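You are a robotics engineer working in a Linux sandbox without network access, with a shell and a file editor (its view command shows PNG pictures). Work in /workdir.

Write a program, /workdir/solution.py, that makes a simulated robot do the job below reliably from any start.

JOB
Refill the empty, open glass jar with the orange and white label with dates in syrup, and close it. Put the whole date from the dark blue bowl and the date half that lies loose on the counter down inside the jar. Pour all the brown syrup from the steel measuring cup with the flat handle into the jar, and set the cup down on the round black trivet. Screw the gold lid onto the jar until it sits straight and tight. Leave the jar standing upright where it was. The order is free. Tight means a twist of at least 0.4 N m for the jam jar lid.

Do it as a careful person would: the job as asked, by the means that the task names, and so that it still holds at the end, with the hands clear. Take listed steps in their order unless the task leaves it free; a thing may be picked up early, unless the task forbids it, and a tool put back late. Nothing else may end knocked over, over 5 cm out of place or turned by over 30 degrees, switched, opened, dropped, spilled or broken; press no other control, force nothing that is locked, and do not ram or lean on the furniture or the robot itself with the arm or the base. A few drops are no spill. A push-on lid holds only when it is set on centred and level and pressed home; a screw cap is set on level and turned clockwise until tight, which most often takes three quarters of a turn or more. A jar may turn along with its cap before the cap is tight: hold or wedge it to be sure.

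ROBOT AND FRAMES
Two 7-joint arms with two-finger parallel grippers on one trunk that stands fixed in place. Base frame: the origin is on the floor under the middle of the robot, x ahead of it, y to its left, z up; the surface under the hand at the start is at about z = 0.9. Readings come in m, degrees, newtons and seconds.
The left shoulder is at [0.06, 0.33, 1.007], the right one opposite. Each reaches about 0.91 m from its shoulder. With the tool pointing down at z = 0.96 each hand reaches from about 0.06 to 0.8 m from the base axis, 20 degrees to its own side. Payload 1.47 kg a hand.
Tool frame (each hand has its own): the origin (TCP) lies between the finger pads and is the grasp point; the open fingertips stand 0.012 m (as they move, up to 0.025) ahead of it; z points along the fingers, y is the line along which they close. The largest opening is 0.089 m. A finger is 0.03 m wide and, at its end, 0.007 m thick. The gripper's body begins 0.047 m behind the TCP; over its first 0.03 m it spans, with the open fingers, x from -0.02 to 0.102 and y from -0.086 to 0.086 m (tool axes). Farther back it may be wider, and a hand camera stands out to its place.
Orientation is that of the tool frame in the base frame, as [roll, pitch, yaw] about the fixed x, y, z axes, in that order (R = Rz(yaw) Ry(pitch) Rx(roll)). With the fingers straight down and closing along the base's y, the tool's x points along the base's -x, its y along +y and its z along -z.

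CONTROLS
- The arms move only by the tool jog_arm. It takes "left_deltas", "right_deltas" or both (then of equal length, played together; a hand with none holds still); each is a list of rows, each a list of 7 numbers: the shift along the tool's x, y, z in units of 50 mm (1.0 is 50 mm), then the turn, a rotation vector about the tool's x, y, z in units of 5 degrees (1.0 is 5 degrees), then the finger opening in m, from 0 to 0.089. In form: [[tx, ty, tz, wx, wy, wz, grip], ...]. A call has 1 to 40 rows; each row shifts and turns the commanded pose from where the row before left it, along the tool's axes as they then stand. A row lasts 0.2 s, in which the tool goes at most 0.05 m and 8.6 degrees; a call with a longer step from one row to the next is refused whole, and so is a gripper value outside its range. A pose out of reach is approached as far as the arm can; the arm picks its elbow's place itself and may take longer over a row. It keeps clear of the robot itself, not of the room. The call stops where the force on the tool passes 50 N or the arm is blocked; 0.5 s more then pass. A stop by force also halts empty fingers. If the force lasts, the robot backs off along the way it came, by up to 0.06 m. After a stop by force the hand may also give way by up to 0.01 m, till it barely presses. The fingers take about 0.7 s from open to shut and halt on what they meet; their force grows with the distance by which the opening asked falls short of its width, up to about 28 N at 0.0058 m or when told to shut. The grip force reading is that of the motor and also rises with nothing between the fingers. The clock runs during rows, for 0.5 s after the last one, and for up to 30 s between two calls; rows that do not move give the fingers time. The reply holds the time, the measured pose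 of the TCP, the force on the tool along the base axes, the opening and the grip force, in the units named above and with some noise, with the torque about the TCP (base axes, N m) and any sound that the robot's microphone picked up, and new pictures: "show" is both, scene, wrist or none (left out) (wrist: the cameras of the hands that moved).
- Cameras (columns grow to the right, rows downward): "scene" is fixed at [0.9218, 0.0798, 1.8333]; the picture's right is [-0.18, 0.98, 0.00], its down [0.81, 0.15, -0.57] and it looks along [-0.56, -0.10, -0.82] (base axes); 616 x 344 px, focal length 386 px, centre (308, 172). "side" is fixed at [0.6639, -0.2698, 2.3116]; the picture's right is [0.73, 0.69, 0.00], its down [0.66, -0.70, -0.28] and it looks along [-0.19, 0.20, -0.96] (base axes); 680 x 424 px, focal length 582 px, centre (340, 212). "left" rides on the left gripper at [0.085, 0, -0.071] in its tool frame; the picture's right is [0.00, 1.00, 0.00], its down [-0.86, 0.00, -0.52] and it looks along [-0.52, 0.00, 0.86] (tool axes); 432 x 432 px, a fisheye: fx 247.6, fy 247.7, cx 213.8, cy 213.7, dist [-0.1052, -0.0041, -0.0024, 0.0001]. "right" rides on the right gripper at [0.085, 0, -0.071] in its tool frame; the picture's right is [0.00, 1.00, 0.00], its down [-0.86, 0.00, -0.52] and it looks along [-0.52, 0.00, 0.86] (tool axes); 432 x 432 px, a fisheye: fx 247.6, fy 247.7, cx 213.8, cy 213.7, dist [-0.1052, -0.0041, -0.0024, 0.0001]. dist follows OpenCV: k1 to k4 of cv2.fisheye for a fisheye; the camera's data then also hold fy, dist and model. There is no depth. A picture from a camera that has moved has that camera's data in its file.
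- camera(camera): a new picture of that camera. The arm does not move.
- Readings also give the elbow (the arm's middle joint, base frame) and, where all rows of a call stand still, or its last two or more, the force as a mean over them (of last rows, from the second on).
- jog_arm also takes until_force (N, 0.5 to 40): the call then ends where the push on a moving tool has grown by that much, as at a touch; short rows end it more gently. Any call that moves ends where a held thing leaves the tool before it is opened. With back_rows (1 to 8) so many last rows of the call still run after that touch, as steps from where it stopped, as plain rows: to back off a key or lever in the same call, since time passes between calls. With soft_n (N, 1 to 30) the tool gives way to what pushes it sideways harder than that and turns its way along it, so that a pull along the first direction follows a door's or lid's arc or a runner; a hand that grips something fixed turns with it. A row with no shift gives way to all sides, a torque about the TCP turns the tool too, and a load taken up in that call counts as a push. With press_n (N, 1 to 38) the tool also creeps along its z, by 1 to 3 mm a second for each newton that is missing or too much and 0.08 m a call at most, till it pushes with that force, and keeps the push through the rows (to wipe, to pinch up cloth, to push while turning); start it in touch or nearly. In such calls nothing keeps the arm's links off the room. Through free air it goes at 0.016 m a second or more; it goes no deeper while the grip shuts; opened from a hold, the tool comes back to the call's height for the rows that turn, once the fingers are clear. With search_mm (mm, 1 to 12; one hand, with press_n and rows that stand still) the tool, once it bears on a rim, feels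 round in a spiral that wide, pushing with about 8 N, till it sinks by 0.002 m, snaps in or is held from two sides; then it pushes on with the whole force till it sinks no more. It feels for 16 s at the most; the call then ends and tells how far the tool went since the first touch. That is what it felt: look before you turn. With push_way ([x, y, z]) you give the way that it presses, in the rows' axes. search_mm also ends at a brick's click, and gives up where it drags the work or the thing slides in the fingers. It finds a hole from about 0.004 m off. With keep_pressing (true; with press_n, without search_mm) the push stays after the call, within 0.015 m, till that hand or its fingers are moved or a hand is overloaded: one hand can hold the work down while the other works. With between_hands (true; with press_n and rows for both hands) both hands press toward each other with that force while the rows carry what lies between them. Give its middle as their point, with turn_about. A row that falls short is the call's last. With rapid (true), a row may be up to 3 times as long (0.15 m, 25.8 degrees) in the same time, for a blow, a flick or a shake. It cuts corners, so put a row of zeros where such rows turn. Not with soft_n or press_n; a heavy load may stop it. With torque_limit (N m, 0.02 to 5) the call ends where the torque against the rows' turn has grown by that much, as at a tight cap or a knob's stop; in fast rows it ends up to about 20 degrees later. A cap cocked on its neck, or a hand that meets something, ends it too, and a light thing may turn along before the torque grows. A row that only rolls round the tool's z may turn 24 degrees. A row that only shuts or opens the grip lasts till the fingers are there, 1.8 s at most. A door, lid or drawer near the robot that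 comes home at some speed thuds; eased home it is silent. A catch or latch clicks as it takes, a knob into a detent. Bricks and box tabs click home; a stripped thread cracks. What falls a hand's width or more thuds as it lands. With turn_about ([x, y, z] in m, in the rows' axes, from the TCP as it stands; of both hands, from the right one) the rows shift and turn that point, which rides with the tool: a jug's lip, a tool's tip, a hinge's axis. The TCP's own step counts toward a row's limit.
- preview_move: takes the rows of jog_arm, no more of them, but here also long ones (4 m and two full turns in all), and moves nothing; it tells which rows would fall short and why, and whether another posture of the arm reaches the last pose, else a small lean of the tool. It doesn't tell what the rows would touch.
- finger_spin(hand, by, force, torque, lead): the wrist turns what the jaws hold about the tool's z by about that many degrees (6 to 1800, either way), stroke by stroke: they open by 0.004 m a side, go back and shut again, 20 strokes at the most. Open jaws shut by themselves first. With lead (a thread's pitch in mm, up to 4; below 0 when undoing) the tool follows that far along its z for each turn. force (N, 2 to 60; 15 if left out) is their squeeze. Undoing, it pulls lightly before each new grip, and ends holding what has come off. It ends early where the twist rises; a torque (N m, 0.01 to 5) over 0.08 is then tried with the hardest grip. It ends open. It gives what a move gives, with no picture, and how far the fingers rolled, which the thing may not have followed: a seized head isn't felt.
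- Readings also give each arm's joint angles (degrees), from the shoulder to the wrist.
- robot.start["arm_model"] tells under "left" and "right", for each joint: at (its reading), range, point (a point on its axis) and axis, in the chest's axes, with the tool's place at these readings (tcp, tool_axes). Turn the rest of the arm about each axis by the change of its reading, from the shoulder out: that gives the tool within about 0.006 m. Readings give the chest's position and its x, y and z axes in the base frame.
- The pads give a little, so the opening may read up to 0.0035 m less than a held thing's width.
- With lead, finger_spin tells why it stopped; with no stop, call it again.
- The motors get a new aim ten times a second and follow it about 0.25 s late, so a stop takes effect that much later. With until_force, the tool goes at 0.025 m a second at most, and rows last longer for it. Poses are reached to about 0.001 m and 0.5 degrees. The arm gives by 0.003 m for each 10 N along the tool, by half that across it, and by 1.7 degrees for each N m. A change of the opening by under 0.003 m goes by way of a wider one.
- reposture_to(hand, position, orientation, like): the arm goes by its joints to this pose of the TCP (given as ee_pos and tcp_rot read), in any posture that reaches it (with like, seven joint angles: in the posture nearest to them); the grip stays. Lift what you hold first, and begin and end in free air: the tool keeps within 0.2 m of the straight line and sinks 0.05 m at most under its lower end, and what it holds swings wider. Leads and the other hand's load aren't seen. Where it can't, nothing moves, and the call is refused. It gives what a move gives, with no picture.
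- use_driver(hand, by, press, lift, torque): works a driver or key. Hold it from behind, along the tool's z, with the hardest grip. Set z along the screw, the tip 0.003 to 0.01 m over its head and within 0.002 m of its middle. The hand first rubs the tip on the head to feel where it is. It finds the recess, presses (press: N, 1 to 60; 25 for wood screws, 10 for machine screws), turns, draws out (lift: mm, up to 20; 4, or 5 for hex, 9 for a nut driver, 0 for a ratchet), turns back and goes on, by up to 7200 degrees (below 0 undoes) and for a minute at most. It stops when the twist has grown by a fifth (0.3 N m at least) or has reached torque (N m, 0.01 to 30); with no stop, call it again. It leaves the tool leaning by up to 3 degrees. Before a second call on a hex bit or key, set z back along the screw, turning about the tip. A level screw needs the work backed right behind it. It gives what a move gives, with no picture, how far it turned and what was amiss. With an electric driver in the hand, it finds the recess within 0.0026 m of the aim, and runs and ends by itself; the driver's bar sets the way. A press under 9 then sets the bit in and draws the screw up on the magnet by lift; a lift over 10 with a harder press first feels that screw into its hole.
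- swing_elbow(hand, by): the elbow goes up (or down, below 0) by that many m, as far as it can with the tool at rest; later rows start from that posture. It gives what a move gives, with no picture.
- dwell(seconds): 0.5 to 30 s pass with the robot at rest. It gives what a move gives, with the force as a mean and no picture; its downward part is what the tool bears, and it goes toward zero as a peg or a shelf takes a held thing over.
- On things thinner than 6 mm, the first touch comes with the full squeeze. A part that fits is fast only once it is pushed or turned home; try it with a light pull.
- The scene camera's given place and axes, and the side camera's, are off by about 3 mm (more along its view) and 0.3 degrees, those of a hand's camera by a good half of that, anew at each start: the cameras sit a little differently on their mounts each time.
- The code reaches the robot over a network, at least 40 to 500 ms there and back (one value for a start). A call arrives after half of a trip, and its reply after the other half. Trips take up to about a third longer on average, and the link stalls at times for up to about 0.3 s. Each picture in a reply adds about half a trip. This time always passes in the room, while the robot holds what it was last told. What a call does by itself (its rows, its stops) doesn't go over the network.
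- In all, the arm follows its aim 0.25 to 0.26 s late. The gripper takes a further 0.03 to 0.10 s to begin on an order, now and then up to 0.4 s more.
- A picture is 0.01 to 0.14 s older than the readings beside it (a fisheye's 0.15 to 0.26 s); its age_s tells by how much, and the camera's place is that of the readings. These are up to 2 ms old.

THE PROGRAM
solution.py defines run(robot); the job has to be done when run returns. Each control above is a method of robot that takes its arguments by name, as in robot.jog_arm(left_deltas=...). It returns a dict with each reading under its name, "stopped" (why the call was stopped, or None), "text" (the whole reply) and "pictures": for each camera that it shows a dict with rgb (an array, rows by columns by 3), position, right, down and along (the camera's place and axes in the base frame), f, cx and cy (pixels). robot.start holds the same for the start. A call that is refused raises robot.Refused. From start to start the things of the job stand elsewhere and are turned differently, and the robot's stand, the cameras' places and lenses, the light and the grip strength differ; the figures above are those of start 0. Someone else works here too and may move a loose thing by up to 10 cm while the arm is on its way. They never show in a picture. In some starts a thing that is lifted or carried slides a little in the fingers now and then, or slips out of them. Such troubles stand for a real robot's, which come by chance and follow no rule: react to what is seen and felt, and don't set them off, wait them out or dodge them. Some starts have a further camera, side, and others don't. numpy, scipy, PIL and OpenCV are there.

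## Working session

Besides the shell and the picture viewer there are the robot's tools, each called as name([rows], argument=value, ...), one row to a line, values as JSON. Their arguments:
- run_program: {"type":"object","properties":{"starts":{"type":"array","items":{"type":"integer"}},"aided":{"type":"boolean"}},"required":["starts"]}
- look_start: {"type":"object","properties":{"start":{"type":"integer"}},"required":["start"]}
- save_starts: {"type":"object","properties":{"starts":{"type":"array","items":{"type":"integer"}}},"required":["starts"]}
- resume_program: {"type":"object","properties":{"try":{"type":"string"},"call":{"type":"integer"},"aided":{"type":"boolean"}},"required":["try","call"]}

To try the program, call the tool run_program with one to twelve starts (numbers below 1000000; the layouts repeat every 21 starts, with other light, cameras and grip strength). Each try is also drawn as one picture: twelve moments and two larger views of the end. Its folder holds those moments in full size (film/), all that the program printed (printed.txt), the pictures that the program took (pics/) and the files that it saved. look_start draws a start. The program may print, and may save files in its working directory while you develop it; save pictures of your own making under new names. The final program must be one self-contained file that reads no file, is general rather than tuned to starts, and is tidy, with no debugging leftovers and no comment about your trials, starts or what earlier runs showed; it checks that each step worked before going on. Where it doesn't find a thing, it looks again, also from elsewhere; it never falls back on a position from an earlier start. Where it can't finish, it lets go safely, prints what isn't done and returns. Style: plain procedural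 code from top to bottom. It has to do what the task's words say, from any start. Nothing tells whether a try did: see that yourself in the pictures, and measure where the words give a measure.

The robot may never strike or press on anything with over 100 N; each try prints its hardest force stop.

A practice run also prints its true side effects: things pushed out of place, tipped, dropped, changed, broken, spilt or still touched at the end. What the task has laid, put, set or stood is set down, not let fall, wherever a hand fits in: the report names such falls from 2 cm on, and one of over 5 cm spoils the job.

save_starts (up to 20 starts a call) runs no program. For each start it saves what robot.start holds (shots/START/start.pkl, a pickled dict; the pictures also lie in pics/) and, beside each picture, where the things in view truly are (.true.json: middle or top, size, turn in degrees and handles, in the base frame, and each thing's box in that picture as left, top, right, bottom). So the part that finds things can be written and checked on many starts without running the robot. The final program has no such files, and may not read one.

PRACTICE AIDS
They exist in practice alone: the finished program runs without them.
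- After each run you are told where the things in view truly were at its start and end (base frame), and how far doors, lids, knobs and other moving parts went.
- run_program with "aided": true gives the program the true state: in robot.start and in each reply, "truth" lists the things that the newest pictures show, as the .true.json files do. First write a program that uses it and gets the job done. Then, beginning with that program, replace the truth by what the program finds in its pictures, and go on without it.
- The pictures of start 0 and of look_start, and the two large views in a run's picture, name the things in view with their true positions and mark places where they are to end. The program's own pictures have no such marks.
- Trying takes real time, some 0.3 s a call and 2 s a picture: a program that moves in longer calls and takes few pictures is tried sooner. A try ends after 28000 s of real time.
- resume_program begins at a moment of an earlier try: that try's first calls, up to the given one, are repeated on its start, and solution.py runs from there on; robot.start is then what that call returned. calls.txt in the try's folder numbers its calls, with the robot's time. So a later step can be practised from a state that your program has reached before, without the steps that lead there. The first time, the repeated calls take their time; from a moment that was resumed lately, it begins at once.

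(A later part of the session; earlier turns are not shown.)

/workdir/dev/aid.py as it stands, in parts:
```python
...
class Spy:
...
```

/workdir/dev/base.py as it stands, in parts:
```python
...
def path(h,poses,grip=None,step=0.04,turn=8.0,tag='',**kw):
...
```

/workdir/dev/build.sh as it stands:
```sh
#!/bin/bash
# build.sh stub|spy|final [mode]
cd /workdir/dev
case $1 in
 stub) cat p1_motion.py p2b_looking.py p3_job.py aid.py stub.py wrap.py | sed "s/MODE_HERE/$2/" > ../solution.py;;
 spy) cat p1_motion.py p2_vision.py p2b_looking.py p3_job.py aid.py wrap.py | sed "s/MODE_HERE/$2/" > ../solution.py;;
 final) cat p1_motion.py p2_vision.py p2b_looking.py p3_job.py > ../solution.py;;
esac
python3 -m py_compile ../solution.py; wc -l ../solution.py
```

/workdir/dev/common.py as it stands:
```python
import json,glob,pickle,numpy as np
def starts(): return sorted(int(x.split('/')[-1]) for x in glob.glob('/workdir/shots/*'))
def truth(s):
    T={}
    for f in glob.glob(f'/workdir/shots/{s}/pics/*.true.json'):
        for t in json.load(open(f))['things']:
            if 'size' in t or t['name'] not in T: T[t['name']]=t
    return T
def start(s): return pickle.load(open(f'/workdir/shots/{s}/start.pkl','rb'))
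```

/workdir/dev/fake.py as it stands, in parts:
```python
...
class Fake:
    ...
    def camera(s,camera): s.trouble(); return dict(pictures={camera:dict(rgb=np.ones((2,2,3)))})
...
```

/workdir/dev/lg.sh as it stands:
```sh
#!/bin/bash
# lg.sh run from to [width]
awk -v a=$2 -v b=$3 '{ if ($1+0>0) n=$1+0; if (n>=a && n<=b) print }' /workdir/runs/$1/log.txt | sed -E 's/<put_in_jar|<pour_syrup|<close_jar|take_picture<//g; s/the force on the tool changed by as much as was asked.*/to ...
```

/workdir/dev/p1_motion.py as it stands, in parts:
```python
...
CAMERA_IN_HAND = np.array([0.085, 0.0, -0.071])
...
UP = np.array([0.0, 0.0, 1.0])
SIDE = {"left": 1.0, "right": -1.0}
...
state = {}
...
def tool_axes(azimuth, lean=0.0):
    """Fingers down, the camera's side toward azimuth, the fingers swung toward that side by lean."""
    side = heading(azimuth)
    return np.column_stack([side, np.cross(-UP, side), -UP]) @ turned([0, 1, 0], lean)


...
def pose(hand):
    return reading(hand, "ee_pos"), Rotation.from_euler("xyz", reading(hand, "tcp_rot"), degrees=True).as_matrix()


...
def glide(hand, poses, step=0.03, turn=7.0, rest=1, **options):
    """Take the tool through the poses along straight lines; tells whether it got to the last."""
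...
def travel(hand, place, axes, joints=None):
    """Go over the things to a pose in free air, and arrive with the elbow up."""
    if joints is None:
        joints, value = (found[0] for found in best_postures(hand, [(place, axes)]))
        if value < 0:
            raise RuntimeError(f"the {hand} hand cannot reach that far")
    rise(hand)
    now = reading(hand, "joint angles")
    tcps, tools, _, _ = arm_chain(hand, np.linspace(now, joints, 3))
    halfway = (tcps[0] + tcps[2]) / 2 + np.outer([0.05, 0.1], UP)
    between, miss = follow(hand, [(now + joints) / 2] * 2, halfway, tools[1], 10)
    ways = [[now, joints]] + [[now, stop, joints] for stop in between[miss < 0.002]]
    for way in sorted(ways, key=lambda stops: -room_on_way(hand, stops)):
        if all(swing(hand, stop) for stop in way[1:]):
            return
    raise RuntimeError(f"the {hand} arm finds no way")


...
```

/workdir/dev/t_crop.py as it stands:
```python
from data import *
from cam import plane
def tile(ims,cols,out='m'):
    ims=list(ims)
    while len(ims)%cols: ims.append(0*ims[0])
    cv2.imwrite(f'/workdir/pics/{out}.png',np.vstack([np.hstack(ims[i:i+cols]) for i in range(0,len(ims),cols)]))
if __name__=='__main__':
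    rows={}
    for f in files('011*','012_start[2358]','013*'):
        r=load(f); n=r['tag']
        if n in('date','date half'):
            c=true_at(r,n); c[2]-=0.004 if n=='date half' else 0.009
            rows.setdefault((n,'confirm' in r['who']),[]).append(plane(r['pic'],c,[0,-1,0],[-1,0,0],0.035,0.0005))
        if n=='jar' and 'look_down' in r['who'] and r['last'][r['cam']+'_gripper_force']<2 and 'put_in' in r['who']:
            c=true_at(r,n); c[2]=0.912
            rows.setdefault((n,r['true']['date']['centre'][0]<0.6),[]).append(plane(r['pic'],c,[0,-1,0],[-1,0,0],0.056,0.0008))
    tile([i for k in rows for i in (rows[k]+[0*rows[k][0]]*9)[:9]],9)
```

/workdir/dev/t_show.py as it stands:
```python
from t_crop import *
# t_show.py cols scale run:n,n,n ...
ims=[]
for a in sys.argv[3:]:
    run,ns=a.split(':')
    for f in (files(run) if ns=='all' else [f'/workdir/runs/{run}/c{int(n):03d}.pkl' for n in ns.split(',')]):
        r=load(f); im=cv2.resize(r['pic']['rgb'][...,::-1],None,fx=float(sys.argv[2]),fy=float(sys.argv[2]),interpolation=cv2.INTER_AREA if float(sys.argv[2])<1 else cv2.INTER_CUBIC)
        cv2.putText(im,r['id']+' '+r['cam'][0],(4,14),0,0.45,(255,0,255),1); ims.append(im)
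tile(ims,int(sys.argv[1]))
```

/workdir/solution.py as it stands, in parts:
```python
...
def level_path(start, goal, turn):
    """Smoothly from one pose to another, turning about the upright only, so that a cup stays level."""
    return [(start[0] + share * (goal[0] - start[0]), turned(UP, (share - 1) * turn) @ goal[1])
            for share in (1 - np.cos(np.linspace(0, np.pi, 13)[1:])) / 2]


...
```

```bash
cd /workdir/dev; grep -n -E 'REFUSED' ../runs/024_start11/log.txt | cut -c1-300; grep -E 'carry|put_back|take_cup|pour_syrup|# cup|near cup|let_go<free_hands r' ../runs/024_start11/log.txt | sed -E 's/ F\[[^]]*\] T\[[^]]*\]//' | head -75 | cut -c1-290
```

```text
162:122 reposture_to swing<travel<camera_over REFUSED it found no way there; nothing moved
163:123 reposture_to swing<travel<camera_over REFUSED it found no way there; nothing moved
216:167 reposture_to swing<travel<camera_over REFUSED it found no way there; nothing moved
      # cup [0.387, -0.356, 0.926] -117.0 0
54 set_grip<let_go<free_hands r t103.5 p[0.3303 -0.4996 1.2373] r[-179.9 10.1 -89.7] g0.089 0.0 q[-38 -16 -1 87 8 115 54]  
55 set_grip<let_go<free_hands r t104.9 p[0.3303 -0.4996 1.2373] r[-179.9 10.1 -89.7] g0.089 0.0 q[-38 -16 -1 87 8 115 54]  
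126 put_back<let_go r t237.8 p[0.6881 -0.0104 0.9572] r[-173.1 3.2 -89.7] g0.0235 7.4 q[28 46 -3 54 2 72 116]  
127 put_back<let_go r t240.4 p[0.6895 -0.0102 0.9337] r[-174.5 2.4 -89.8] g0.0235 7.1 q[28 48 -3 53 2 73 116]  
128 set_grip<let_go<free_hands r t241.9 p[0.6895 -0.0101 0.9337] r[-174.5 2.4 -89.8] g0.0398 0.1 q[28 48 -3 53 2 73 116]  
130 set_grip<let_go<free_hands r t246.1 p[0.6885 -0.0108 1.0759] r[-166.1 6.6 -89.2] g0.0887 0.0 q[29 40 -3 47 2 78 116]  
184 camera_over<look_down<pour_syrup r t336.9 p[0.3248 0.0313 1.0754] r[-179.9 -0.1 54.0] g0.0887 0.1 q[45 -6 8 106 1 80 -1]  
185 camera right take_picture<look_down<pour_syrup 
187 camera_over<look_down<take_cup r t341.2 p[0.3663 -0.3926 1.0750] r[-180.0 0.1 62.0] g0.0887 0.0 q[-11 -32 -0 129 -0 84 -73]  
188 camera right take_picture<look_down<take_cup<pour_syrup 
   > near cup [ 0.4058 -0.3177  0.952 ] 242 0.74 [-0.9 -0.4  0. ]
189 swing<travel<take_cup r t346.3 p[0.4059 -0.3171 1.0800] r[-179.7 -19.9 87.0] g0.0887 0.1 q[35 -32 -34 125 2 80 -83]  
191 camera right take_picture<confirm_unmoved<reach_around<take_cup 
   > near cup [ 0.4058 -0.3193  0.952 ] 242 0.64 [-0.9 -2.1  0. ]
194 set_grip<take_cup<pour_syrup r t355.3 p[0.4059 -0.3174 0.9498] r[-179.7 -19.9 86.9] g0.0809 0.1 q[34 -29 -40 143 2 60 -90]  
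195 set_grip<take_cup<pour_syrup r t356.8 p[0.4060 -0.3174 0.9500] r[-179.7 -19.9 86.8] g0.0781 20.6 q[34 -29 -40 143 2 60 -90]  
196 carry<take_cup r t359.9 p[0.4060 -0.3180 1.0703] r[179.9 -19.9 86.8] g0.0 15.5 q[33 -32 -34 127 2 79 -84] stopped in row 12 (right hand): the held thing left the tool; the commanded pose is now the measured one 
199 set_grip<let_go<free_hands r t364.3 p[0.4061 -0.3180 1.0702] r[179.9 -19.9 86.8] g0.0162 0.1 q[33 -32 -34 127 2 79 -84]  
200 set_grip<let_go<free_hands r t366.3 p[0.4061 -0.3180 1.0702] r[179.9 -19.9 86.8] g0.0887 0.0 q[33 -32 -34 127 2 79 -84]  
      # cup [0.402, -0.333, 0.926] -115.0 0
222 camera_over<look_down<pour_syrup r t405.5 p[0.3259 0.0316 1.0749] r[-179.9 -0.1 53.6] g0.0887 0.1 q[51 -6 3 106 0 80 -0]  
223 camera right take_picture<look_down<pour_syrup 
225 camera_over<look_down<take_cup r t409.7 p[0.3826 -0.3707 1.0750] r[-179.9 -0.1 64.0] g0.0887 0.1 q[-6 -30 -1 127 -0 83 -71]  
226 camera right take_picture<look_down<take_cup<pour_syrup 
   > near cup [ 0.4205 -0.2944  0.952 ] 244 0.72 [ 0.1 -0.8  0. ]
227 swing<travel<take_cup r t414.4 p[0.4211 -0.2932 1.0803] r[179.9 -19.9 89.0] g0.0887 0.1 q[37 -29 -34 123 4 79 -84]  
230 camera right take_picture<confirm_unmoved<reach_around<take_cup 
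   > near cup [ 0.4206 -0.296   0.952 ] 244 0.59 [ 0.2 -2.4  0. ]
233 set_grip<take_cup<pour_syrup r t424.8 p[0.4211 -0.2942 0.9504] r[179.9 -19.9 88.9] g0.0805 0.0 q[36 -25 -39 141 5 58 -91]  
234 set_grip<take_cup<pour_syrup r t426.6 p[0.4211 -0.2943 0.9506] r[-180.0 -19.9 88.9] g0.0779 21.0 q[37 -25 -39 141 6 58 -91]  
235 carry<take_cup r t430.1 p[0.4212 -0.2936 1.0811] r[-180.0 -19.9 88.9] g0.0779 20.7 q[37 -29 -34 123 4 79 -84]  
236 carry<pour_syrup r t437.3 p[0.3083 0.1398 1.0770] r[-179.9 -19.9 -31.0] g0.0779 20.5 q[27 20 56 83 -35 94 114]  
237 camera right take_picture<confirm_unmoved<pour_syrup 
      # cup [0.284, 0.175, 1.052] 124.0 0
238 carry<pour_syrup r t446.5 p[0.3488 0.1156 1.0625] r[-179.8 33.0 -30.8] g0.0773 20.9 q[-7 26 65 88 9 82 85]  
239 carry<pour_syrup r t455.3 p[0.3699 0.1037 1.0594] r[179.8 73.1 -31.2] g0.0773 20.4 q[-14 49 67 87 28 87 76]  
240 carry<pour_syrup r t460.2 p[0.3803 0.0971 1.0568] r[8.3 88.1 157.3] g0.0773 20.1 q[-16 61 68 86 34 90 73]  
241 pour_syrup r t467.0 p[0.3803 0.0970 1.0568] r[8.4 88.1 157.3] g0.0773 19.9 q[-16 61 68 86 34 90 73]  [-0.11, -0.15, -0.74]
242 carry<pour_syrup r t472.9 p[0.3371 0.1241 1.0761] r[179.9 -20.1 -30.8] g0.0773 19.9 q[23 19 55 85 -34 91 110]  
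243 camera right take_picture<pour_syrup 
      # cup [0.316, 0.157, 1.049] 124.0 5
246 put_back<let_go r t483.6 p[0.4185 -0.2951 1.0726] r[179.9 -20.2 88.9] g0.0 16.9 q[34 -29 -32 125 5 78 -85] heard: thud | stopped in row 34 (right hand): the held thing left the tool; the commanded pose is now the measured one 
247 put_back<let_go r t492.4 p[0.4236 -0.2943 0.9541] r[-179.9 -19.7 88.9] g0.0 16.9 q[34 -24 -36 140 7 59 -92]  
248 put_back<let_go r t493.6 p[0.4237 -0.2944 0.9512] r[-179.9 -19.7 88.8] g0.0 17.0 q[34 -23 -36 140 7 59 -93]  
249 set_grip<let_go<free_hands r t495.1 p[0.4241 -0.2946 0.9513] r[-179.9 -19.7 88.9] g0.0161 0.3 q[34 -23 -36 140 7 59 -93]  
251 set_grip<let_go<free_hands r t499.4 p[0.4225 -0.2946 1.0759] r[-179.9 -19.7 88.8] g0.0888 0.0 q[33 -27 -31 123 6 79 -86]  
      # cup [0.343, -0.306, 0.927] -99.0 85
314 set_grip<let_go<free_hands r t590.7 p[0.3000 -0.2995 1.1401] r[-179.9 -9.9 0.0] g0.0888 0.1 q[8 -52 0 131 -1 91 8]  
315 set_grip<let_go<free_hands r t592.1 p[0.3000 -0.2995 1.1401] r[-179.9 -9.9 0.0] g0.0888 0.0 q[8 -52 0 131 -1 91 8]  
378 set_grip<let_go<free_hands r t681.0 p[0.3001 -0.3010 1.1400] r[-180.0 -10.1 0.2] g0.0888 0.1 q[8 -52 0 131 -1 91 8]  
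379 set_grip<let_go<free_hands r t682.4 p[0.3001 -0.3009 1.1400] r[-180.0 -10.1 0.2] g0.0888 0.1 q[8 -52 0 131 -1 91 8]  
442 set_grip<let_go<free_hands r t773.4 p[0.2998 -0.2996 1.1398] r[179.9 -10.2 0.0] g0.0888 0.0 q[8 -52 0 131 -1 91 8]  
443 set_grip<let_go<free_hands r t774.7 p[0.2998 -0.2996 1.1398] r[179.9 -10.2 0.0] g0.0888 0.1 q[8 -52 0 131 -1 91 8]  
506 set_grip<let_go<free_hands r t865.7 p[0.3003 -0.3003 1.1399] r[179.8 -10.0 0.1] g0.0888 0.0 q[8 -52 0 131 -1 91 8]  
507 set_grip<let_go<free_hands r t867.1 p[0.3003 -0.3003 1.1399] r[179.8 -10.0 0.1] g0.0888 0.0 q[8 -52 0 131 -1 91 8]  
```

```bash
cd /workdir/dev; grep -E 'carry|put_back|take_cup|pour_syrup|# cup|near cup' ../runs/024_start15/log.txt | grep -v camera | sed -E 's/ q\[[^]]*\]//' | head -22 | cut -c1-260; grep -l 'left the tool' ../runs/*/log.txt; grep 'left the tool' ../runs/0[01]*/log.txt ../runs/02[0-3]*/log.txt| sed -E 's/ q\[[^]]*\]//' | cut -c1-220; ls ../runs/024_start11/film
```

```text
      # cup [0.485, -0.462, 0.926] -34.0 0
   > near cup [ 0.45   -0.4381  0.952 ] 326 0.68 [ 1.1 -0.4  0. ]
260 swing<travel<take_cup r t457.4 p[0.4494 -0.4379 1.0796] r[179.7 -34.7 96.0] F[0 1 0] T[0.04 0.03 -0.02] g0.0887 0.1  
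   > near cup [ 0.4504 -0.4398  0.952 ] 326 0.54 [ 1.4 -2.1  0. ]
266 set_grip<take_cup<pour_syrup r t467.5 p[0.4491 -0.4382 0.9514] r[179.9 -34.9 95.9] F[-0 0 0] T[0.00 0.01 0.00] g0.0807 0.1  
267 set_grip<take_cup<pour_syrup r t469.0 p[0.4491 -0.4384 0.9516] r[179.9 -34.9 95.9] F[0 0 1] T[0.01 0.02 -0.02] g0.0777 27.8  
268 carry<take_cup r t472.1 p[0.4479 -0.4397 1.0758] r[179.9 -34.9 96.0] F[-0 -0 0] T[0.00 -0.02 0.00] g0.0 21.5 stopped in row 13 (right hand): the held thing left the tool; the commanded pose is now the measured one 
      # cup [0.482, -0.4, 0.926] -8.0 0
   > near cup [ 0.44  -0.394  0.952] 352 0.71 [ 1.1 -0.1  0. ]
299 swing<travel<take_cup r t526.5 p[0.4393 -0.3943 1.0800] r[-179.9 -20.1 -138.1] F[-1 -0 -0] T[0.01 0.01 0.00] g0.0886 0.1  
   > near cup [ 0.4414 -0.3929  0.952 ] 352 0.6 [2.5 1.  0. ]
304 set_grip<take_cup<pour_syrup r t535.2 p[0.4397 -0.3932 0.9507] r[-179.9 -20.1 -138.0] F[-1 -0 -0] T[0.00 -0.01 -0.02] g0.081 0.0  
305 set_grip<take_cup<pour_syrup r t536.7 p[0.4399 -0.3942 0.9509] r[-179.9 -20.1 -138.0] F[1 1 1] T[-0.04 0.01 0.00] g0.0779 27.9  
306 carry<take_cup r t540.1 p[0.4394 -0.3931 1.0801] r[-179.9 -20.1 -138.0] F[0 -0 -2] T[-0.02 0.00 -0.02] g0.0779 27.8  
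307 carry<pour_syrup r t547.2 p[0.2938 0.0788 1.0773] r[-180.0 -20.2 -58.0] F[-0 0 -1] T[0.02 0.03 -0.01] g0.0775 27.9  
      # cup [0.307, 0.117, 1.051] 71.0 4
309 carry<pour_syrup r t556.3 p[0.3184 0.0379 1.0604] r[-179.9 33.0 -58.0] F[-0 -1 -1] T[-0.02 -0.01 -0.01] g0.0775 26.9  
310 carry<pour_syrup r t565.0 p[0.3317 0.0162 1.0578] r[179.9 73.0 -58.2] F[0 -1 -1] T[-0.02 -0.01 -0.02] g0.0775 26.3  
311 carry<pour_syrup r t569.9 p[0.3384 0.0069 1.0558] r[-0.6 88.3 121.2] F[-0 0 -1] T[-0.02 0.02 -0.02] g0.0775 27.0  
312 pour_syrup r t576.6 p[0.3384 0.0070 1.0559] r[-1.1 88.3 120.7] F[-0 -0 -1] T[-0.04 0.00 -0.01] g0.0775 26.9  [0.03, -0.06, -0.79]
313 carry<pour_syrup r t582.5 p[0.3101 0.0503 1.0754] r[-179.9 -20.1 -57.9] F[0 -1 -0] T[0.02 -0.02 0.01] g0.0775 26.3  
      # cup [0.323, 0.089, 1.049] 71.0 4
../runs/012_start1/log.txt
../runs/012_start2/log.txt
../runs/012_start5/log.txt
../runs/012_start8/log.txt
../runs/014_start23/log.txt
../runs/019_start10/log.txt
../runs/019_start4/log.txt
../runs/024_start11/log.txt
../runs/024_start13/log.txt
../runs/024_start15/log.txt
../runs/012_start1/log.txt:66 swing<travel<camera_over<look_down r t102.7 p[0.4287 -0.0364 1.1238] r[172.9 -3.3 64.2] F[-1 1 5] T[-0.07 -0.07 -0.04] g0.0182 0.0 heard: thud | stopped (right hand): the held thing left the
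../runs/012_start2/log.txt:65 swing<travel<camera_over<look_down r t107.8 p[0.5150 -0.1468 1.0990] r[175.9 -2.1 47.0] F[0 0 2] T[-0.01 0.01 0.02] g0.0219 0.1 heard: thud | stopped (right hand): the held thing left the to
../runs/012_start5/log.txt:74 move<move_exactly l t112.0 p[0.4016 0.1328 1.0742] r[-179.8 0.2 -30.0] F[1 -0 -1] T[0.01 -0.04 0.00] g0.0213 0.1 heard: thud | stopped in row 5 (left hand): the held thing left the tool; the
../runs/012_start8/log.txt:65 rise<put_in_jar r t94.9 p[0.6886 -0.0591 1.0707] r[169.0 -4.7 90.3] F[0 0 -0] T[-0.02 -0.03 -0.04] g0.022 0.1 heard: thud | stopped in row 8 (right hand): the held thing left the tool; the c
../runs/014_start23/log.txt:135 set_grip<pinch_gently<put_in_jar r t193.4 p[0.5126 -0.2375 0.9258] r[179.8 -0.1 -109.9] F[0 -1 0] T[-0.03 -0.01 -0.01] g0.0223 0.0 stopped in row 3 (right hand): the held thing left the to
../runs/019_start10/log.txt:75 set_grip<pinch_gently<put_in_jar r t138.7 p[0.6888 -0.0106 0.9333] r[174.6 -2.6 90.3] F[0 -1 1] T[0.02 -0.01 -0.02] g0.023 0.5 stopped in row 3 (right hand): the held thing left the tool; t
../runs/019_start4/log.txt:74 set_grip<pinch_gently<put_in_jar r t148.1 p[0.6920 -0.0588 0.9310] r[-180.0 0.0 -89.9] F[-1 0 2] T[-0.01 -0.01 -0.02] g0.0234 3.1 stopped in row 3 (right hand): the held thing left the tool;
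00_0s.png
01_49s.png
02_71s.png
03_103s.png
04_159s.png
05_199s.png
06_284s.png
07_354s.png
08_492s.png
09_676s.png
10_754s.png
11_869s.png
```

View /workdir/runs/024_start11/film.png

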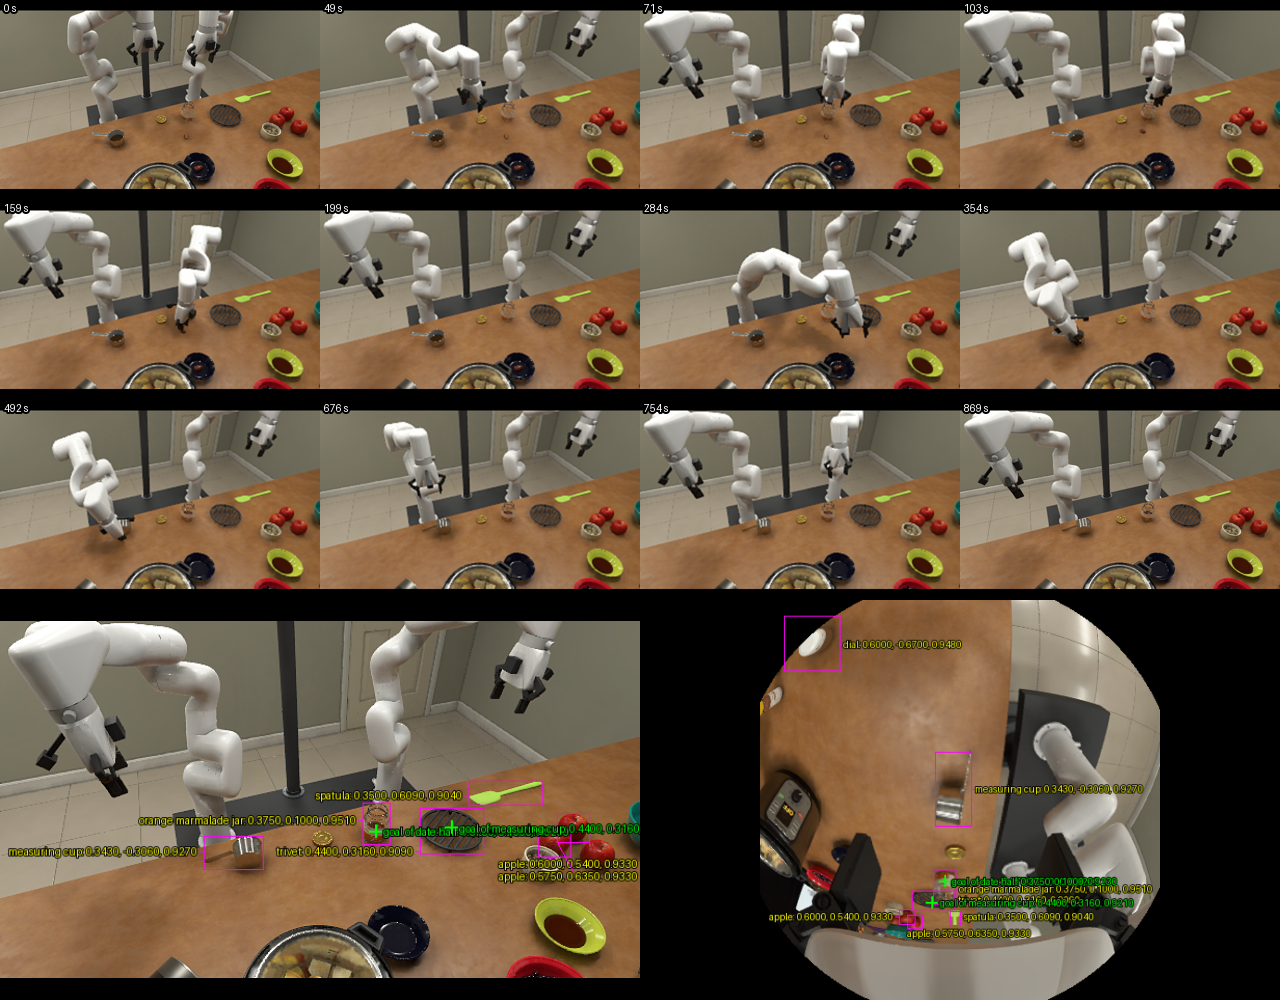

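```bash
cd /workdir/dev; grep 'left the tool' ../runs/024_start13/log.txt | cut -c1-200; sed -n '193,197p' ../runs/024_start11/calls.txt | cut -c1-120; cat > e11.py <<'E'
def run(robot):
    robot=Spy(robot)
    state.update({"robot": robot, "reply": robot.start, "things": {}, "clutter": KDTree(np.empty((0, 3))),"grip": dict.fromkeys(SIDE, 0.0), "mount": dict.fromkeys(SIDE, CAMERA_IN_HAND),"way back": {}})
    state["aim"] = {hand: pose(hand) for hand in SIDE}; h='right'; p,R=pose(h)
    robot.camera(camera=h)
    for dz in (0.01,0.025,0.04,0.06,0.09,0.13):
        ok=glide(h,[(p+dz*UP,R)],step=0.008); robot.camera(camera=h)
        if not ok: break
E
cat p1_motion.py aid.py e11.py > ../solution.py
```

```text
117 set_grip<pinch_gently<put_in_jar r t191.4 p[0.6913 -0.0585 0.9311] r[180.0 0.0 -89.9] F[-1 0 2] T[0.06 0.01 0.02] g0.0231 0.0 q[24 51 -2 47 1 82 113] stopped in row 3 (right hand): the held thing 
193 359.9 s jog_arm
194 361.2 s jog_arm
195 362.6 s jog_arm
196 364.3 s jog_arm
197 366.3 s jog_arm
```

resume_program(try="024_start11", call=192, aided=true)

```text
start 11: the program ran to its end; ended at 366 s after 9 calls; force stops 0; side effects: none; picture: runs/025_start11/film.png
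truly, at the start (base frame, m): date middle [0.693, -0.008, 0.916], turned -90.0 degrees; orange marmalade jar middle [0.375, 0.1, 0.951], turned 42.0 degrees; date half middle [0.504, 0.027, 0.906], turned 156.0 degrees; measuring cup middle [0.387, -0.356, 0.926], turned -117.0 degrees; trivet middle [0.44, 0.316, 0.909], turned -59.0 degrees; jam jar lid middle [0.34, -0.05, 0.907], turned -90.0 degrees
truly, at the end (base frame, m): date middle [0.381, 0.118, 0.914], turned 167.0 degrees; orange marmalade jar middle [0.375, 0.1, 0.951], turned 42.0 degrees; date half middle [0.378, 0.092, 0.909], turned 25.0 degrees; measuring cup middle [0.393, -0.341, 0.926], turned -118.0 degrees; trivet middle [0.44, 0.316, 0.909], turned -59.0 degrees; jam jar lid middle [0.34, -0.05, 0.907], turned -90.0 degrees; pressure key middle [0.709, -0.287, 1.053], slid to -0.0 (shut 0.0, open 0.002); minutes dial middle [0.719, -0.325, 0.976], turned to 0.0 degrees (shut 0.0, open 270.0); spatula middle [0.35, 0.609, 0.904], turned -90.0 degrees; apple piece middle [0.767, -0.278, 1.04], turned 76.0 degrees; apple piece middle [0.772, -0.245, 1.025], turned -108.0 degrees; apple piece middle [0.765, -0.226, 1.047], turned -58.0 degrees; apple piece middle [0.784, -0.276, 1.057], turned 129.0 degrees; apple piece middle [0.796, -0.299, 1.041], turned 93.0 degrees; apple piece middle [0.791, -0.205, 1.031], turned -137.0 degrees; apple piece middle [0.801, -0.244, 1.055], turned -113.0 degrees
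truly, parts that move: dial turns from 0 (shut) to 355 (open) degrees: 0 at the start, 0 to 0 on the way, 0 at the end; pressure key slides from 0 (shut) to 2 (open) mm: -0 at the start, -0 to -0 on the way, -0 at the end; minutes dial turns from 0 (shut) to 270 (open) degrees: 0 at the start, 0 to 0 on the way, 0 at the end
```

```bash
cd /workdir/dev; sed -E 's/ q\[[^]]*\]//' ../runs/025_start11/log.txt | cut -c1-200
```

```text
      # date [0.381, 0.118, 0.914] 167.0 0
      # jar [0.375, 0.1, 0.951] 42.0 0
      # date half [0.378, 0.092, 0.909] 25.0 177
      # cup [0.387, -0.356, 0.926] -117.0 0
      # trivet [0.44, 0.316, 0.909] -59.0 0
      # lid [0.34, -0.05, 0.907] -90.0 0
1 camera right  
2  r t359.4 p[0.4058 -0.3177 0.9605] r[179.8 -20.0 87.1] F[-0 -0 -1] T[0.02 -0.01 -0.01] g0.078 20.7  
3 camera right  
      # cup [0.386, -0.356, 0.936] -117.0 0
4  r t361.2 p[0.4055 -0.3175 0.9752] r[179.9 -20.0 87.2] F[0 -0 -1] T[0.01 0.03 -0.02] g0.078 20.9  
5 camera right  
      # cup [0.386, -0.355, 0.951] -117.0 0
6  r t362.9 p[0.4050 -0.3178 0.9898] r[179.8 -20.0 87.1] F[0 -0 -2] T[0.01 0.01 0.01] g0.078 20.7  
7 camera right  
      # cup [0.386, -0.356, 0.965] -117.0 0
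8  r t365.6 p[0.4056 -0.3177 1.0101] r[179.8 -19.9 87.2] F[0 0 -0] T[-0.01 0.00 0.00] g0.0 16.0 stopped in row 4 (right hand): the held thing left the tool; the commanded pose is now the measured one 
9 camera right  
      # cup [0.393, -0.341, 0.926] -118.0 0
```

```bash
cd /workdir/dev; sed -n '240,244p' ../runs/024_start11/calls.txt | cut -c1-120; python3 - <<'E'
s=open('e11.py').read()
s=s[:s.index('    for dz')]+'''    path=level_path((p,R),(np.array([0.4212,-0.2936,1.080]),tool_axes(88.9,20)),120)+[(np.array([0.4212,-0.2936,z]),tool_axes(88.9,20)) for z in (1.06,1.04,1.02,1.0)]
    for i in range(0,16,2):
        ok=glide(h,path[i:i+2],step=0.02,turn=5); robot.camera(camera=h)
        if not ok: break
'''
open('e12.py','w').write(s)
E
cat p1_motion.py aid.py e12.py > ../solution.py
```

```text
240 473.2 s camera
241 474.7 s jog_arm
242 476.1 s jog_arm
243 483.6 s jog_arm
244 492.4 s jog_arm
```

resume_program(try="024_start11", call=242, aided=true)

```text
start 11: the program crashed; ended at 477 s after 1 calls; force stops 0; side effects: spilled 3 ml or g; measuring cup was dropped, not set down; something was spilt; picture: runs/026_start11/film.png
truly, at the start (base frame, m): date middle [0.693, -0.008, 0.916], turned -90.0 degrees; orange marmalade jar middle [0.375, 0.1, 0.951], turned 42.0 degrees; date half middle [0.504, 0.027, 0.906], turned 156.0 degrees; measuring cup middle [0.387, -0.356, 0.926], turned -117.0 degrees; trivet middle [0.44, 0.316, 0.909], turned -59.0 degrees; jam jar lid middle [0.34, -0.05, 0.907], turned -90.0 degrees
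truly, at the end (base frame, m): date middle [0.381, 0.118, 0.914], turned 167.0 degrees; orange marmalade jar middle [0.375, 0.1, 0.951], turned 42.0 degrees; date half middle [0.378, 0.092, 0.909], turned 25.0 degrees; measuring cup middle [0.458, -0.199, 0.926], turned 45.0 degrees; trivet middle [0.44, 0.316, 0.909], turned -59.0 degrees; jam jar lid middle [0.34, -0.05, 0.907], turned -90.0 degrees; spatula middle [0.35, 0.609, 0.904], turned -90.0 degrees; apple middle [0.6, 0.54, 0.933], turned -40.0 degrees; date bowl middle [0.694, -0.008, 0.919], turned -90.0 degrees; apple middle [0.575, 0.635, 0.933], turned 10.0 degrees
truly, parts that move: minutes dial turns from 0 (shut) to 270 (open) degrees: 0 at the start, 0 to 0 on the way, 0 at the end; dial turns from 0 (shut) to 355 (open) degrees: 0 at the start, 0 to 0 on the way, 0 at the end
Traceback (most recent call last):
  File "solution.py", line 402, in run
    path=level_path((p,R),(np.array([0.4212,-0.2936,1.080]),tool_axes(88.9,20)),120)+[(np.array([0.4212,-0.2936,z]),tool_axes(88.9,20)) for z in (1.06,1.04,1.02,1.0)]
         ^^^^^^^^^^
NameError: name 'level_path' is not defined
```

```bash
cd /workdir/dev; sed -E 's/ F\[[^]]*\] T\[[^]]*\]//' ../runs/026_start11/log.txt | grep -v camera | cut -c1-200; python3 t_show.py 5 0.6 026_start11:all
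```

```text
      # date [0.381, 0.118, 0.914] 167.0 0
      # jar [0.375, 0.1, 0.951] 42.0 0
      # date half [0.378, 0.092, 0.909] 25.0 177
      # cup [0.458, -0.199, 0.926] 45.0 0
      # trivet [0.44, 0.316, 0.909] -59.0 0
      # lid [0.34, -0.05, 0.907] -90.0 0
      # bowl [0.694, -0.008, 0.919] -90.0 0
```

```bash
cd /workdir/dev; ./lg.sh 024_start11 121 123 170;  ./lg.sh 024_start11 166 171 170; grep -c REFUSED ../runs/0{15,19,23,24}*/log.txt | grep -v ':0'; python3 -c "
from common import *
print(start(11)['arm_model']['right']['range'])"
```

```text
121 rise<rise r t225.7 p[0.6905 -0.0108 1.0741] r[-166.9 6.7 -89.3] F[1 0 -1] T[0.01 0.01 -0.05] g0.0235 7.1 q[28 42 -2 44 2 80 116]  
122 reposture_to swing<travel<camera_over REFUSED it found no way there; nothing moved
123 reposture_to swing<travel<camera_over REFUSED it found no way there; nothing moved
166 rise<rise r t306.6 p[0.6880 -0.0075 1.0736] r[-166.7 6.6 -89.3] F[0 1 -0] T[-0.01 0.01 0.03] g0.0233 7.1 q[28 41 -2 45 1 79 117]  
167 reposture_to swing<travel<camera_over REFUSED it found no way there; nothing moved
168 swing<travel<camera_over r t310.2 p[0.5697 0.0266 1.1244] r[-179.3 -7.1 31.3] F[0 0 0] T[-0.02 -0.01 -0.01] g0.0233 7.2 q[35 29 -0 54 0 90 3]  
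169 swing<travel<camera_over r t313.4 p[0.4518 0.0624 1.0744] r[-179.9 -0.3 153.6] F[-0 1 -1] T[-0.04 -0.04 -0.01] g0.0233 7.5 q[41 16 5 79 -1 85 -108]  
170 camera_over<look_down<release_in_mouth r t314.5 p[0.4519 0.0624 1.0749] r[180.0 -0.2 153.6] F[-0 1 -0] T[-0.01 0.00 0.00] g0.0233 6.6 q[41 16 5 79 -1 85 -108]  
171 camera right look_down<release_in_mouth 
      # date [0.453, 0.061, 1.057] 149.0 14
   > near jar [0.3751 0.1    1.003 ] 0 0.74 [ 0.1 -0.   0. ]
   > contents 0.44
../runs/024_start11/log.txt:3
[[-175.0, 175.0], [-116.0, 118.0], [-175.0, 175.0], [-3.0, 181.0], [-175.0, 175.0], [-95.0, 178.0], [-175.0, 175.0]]
```

```bash
cd /workdir/dev; python3 - <<'E'
def sub(f,a,b):
    s=open(f).read(); assert s.count(a)==1,(f,a,s.count(a)); open(f,'w').write(s.replace(a,b))
sub('p1_motion.py','''    ways = [[now, joints]] + [[now, stop, joints] for stop in between[miss < 0.002]]''','''    ways = [[now, joints], np.linspace(now, joints, 5)] + [[now, stop, joints] for stop in between[miss < 0.002]]''')
E
cat > ed.py <<'E'
def sub(f,a,b):
    s=open(f).read(); assert s.count(a)==1,(f,a,s.count(a)); open(f,'w').write(s.replace(a,b))
E
./build.sh spy
```

```text
1278 ../solution.py
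```

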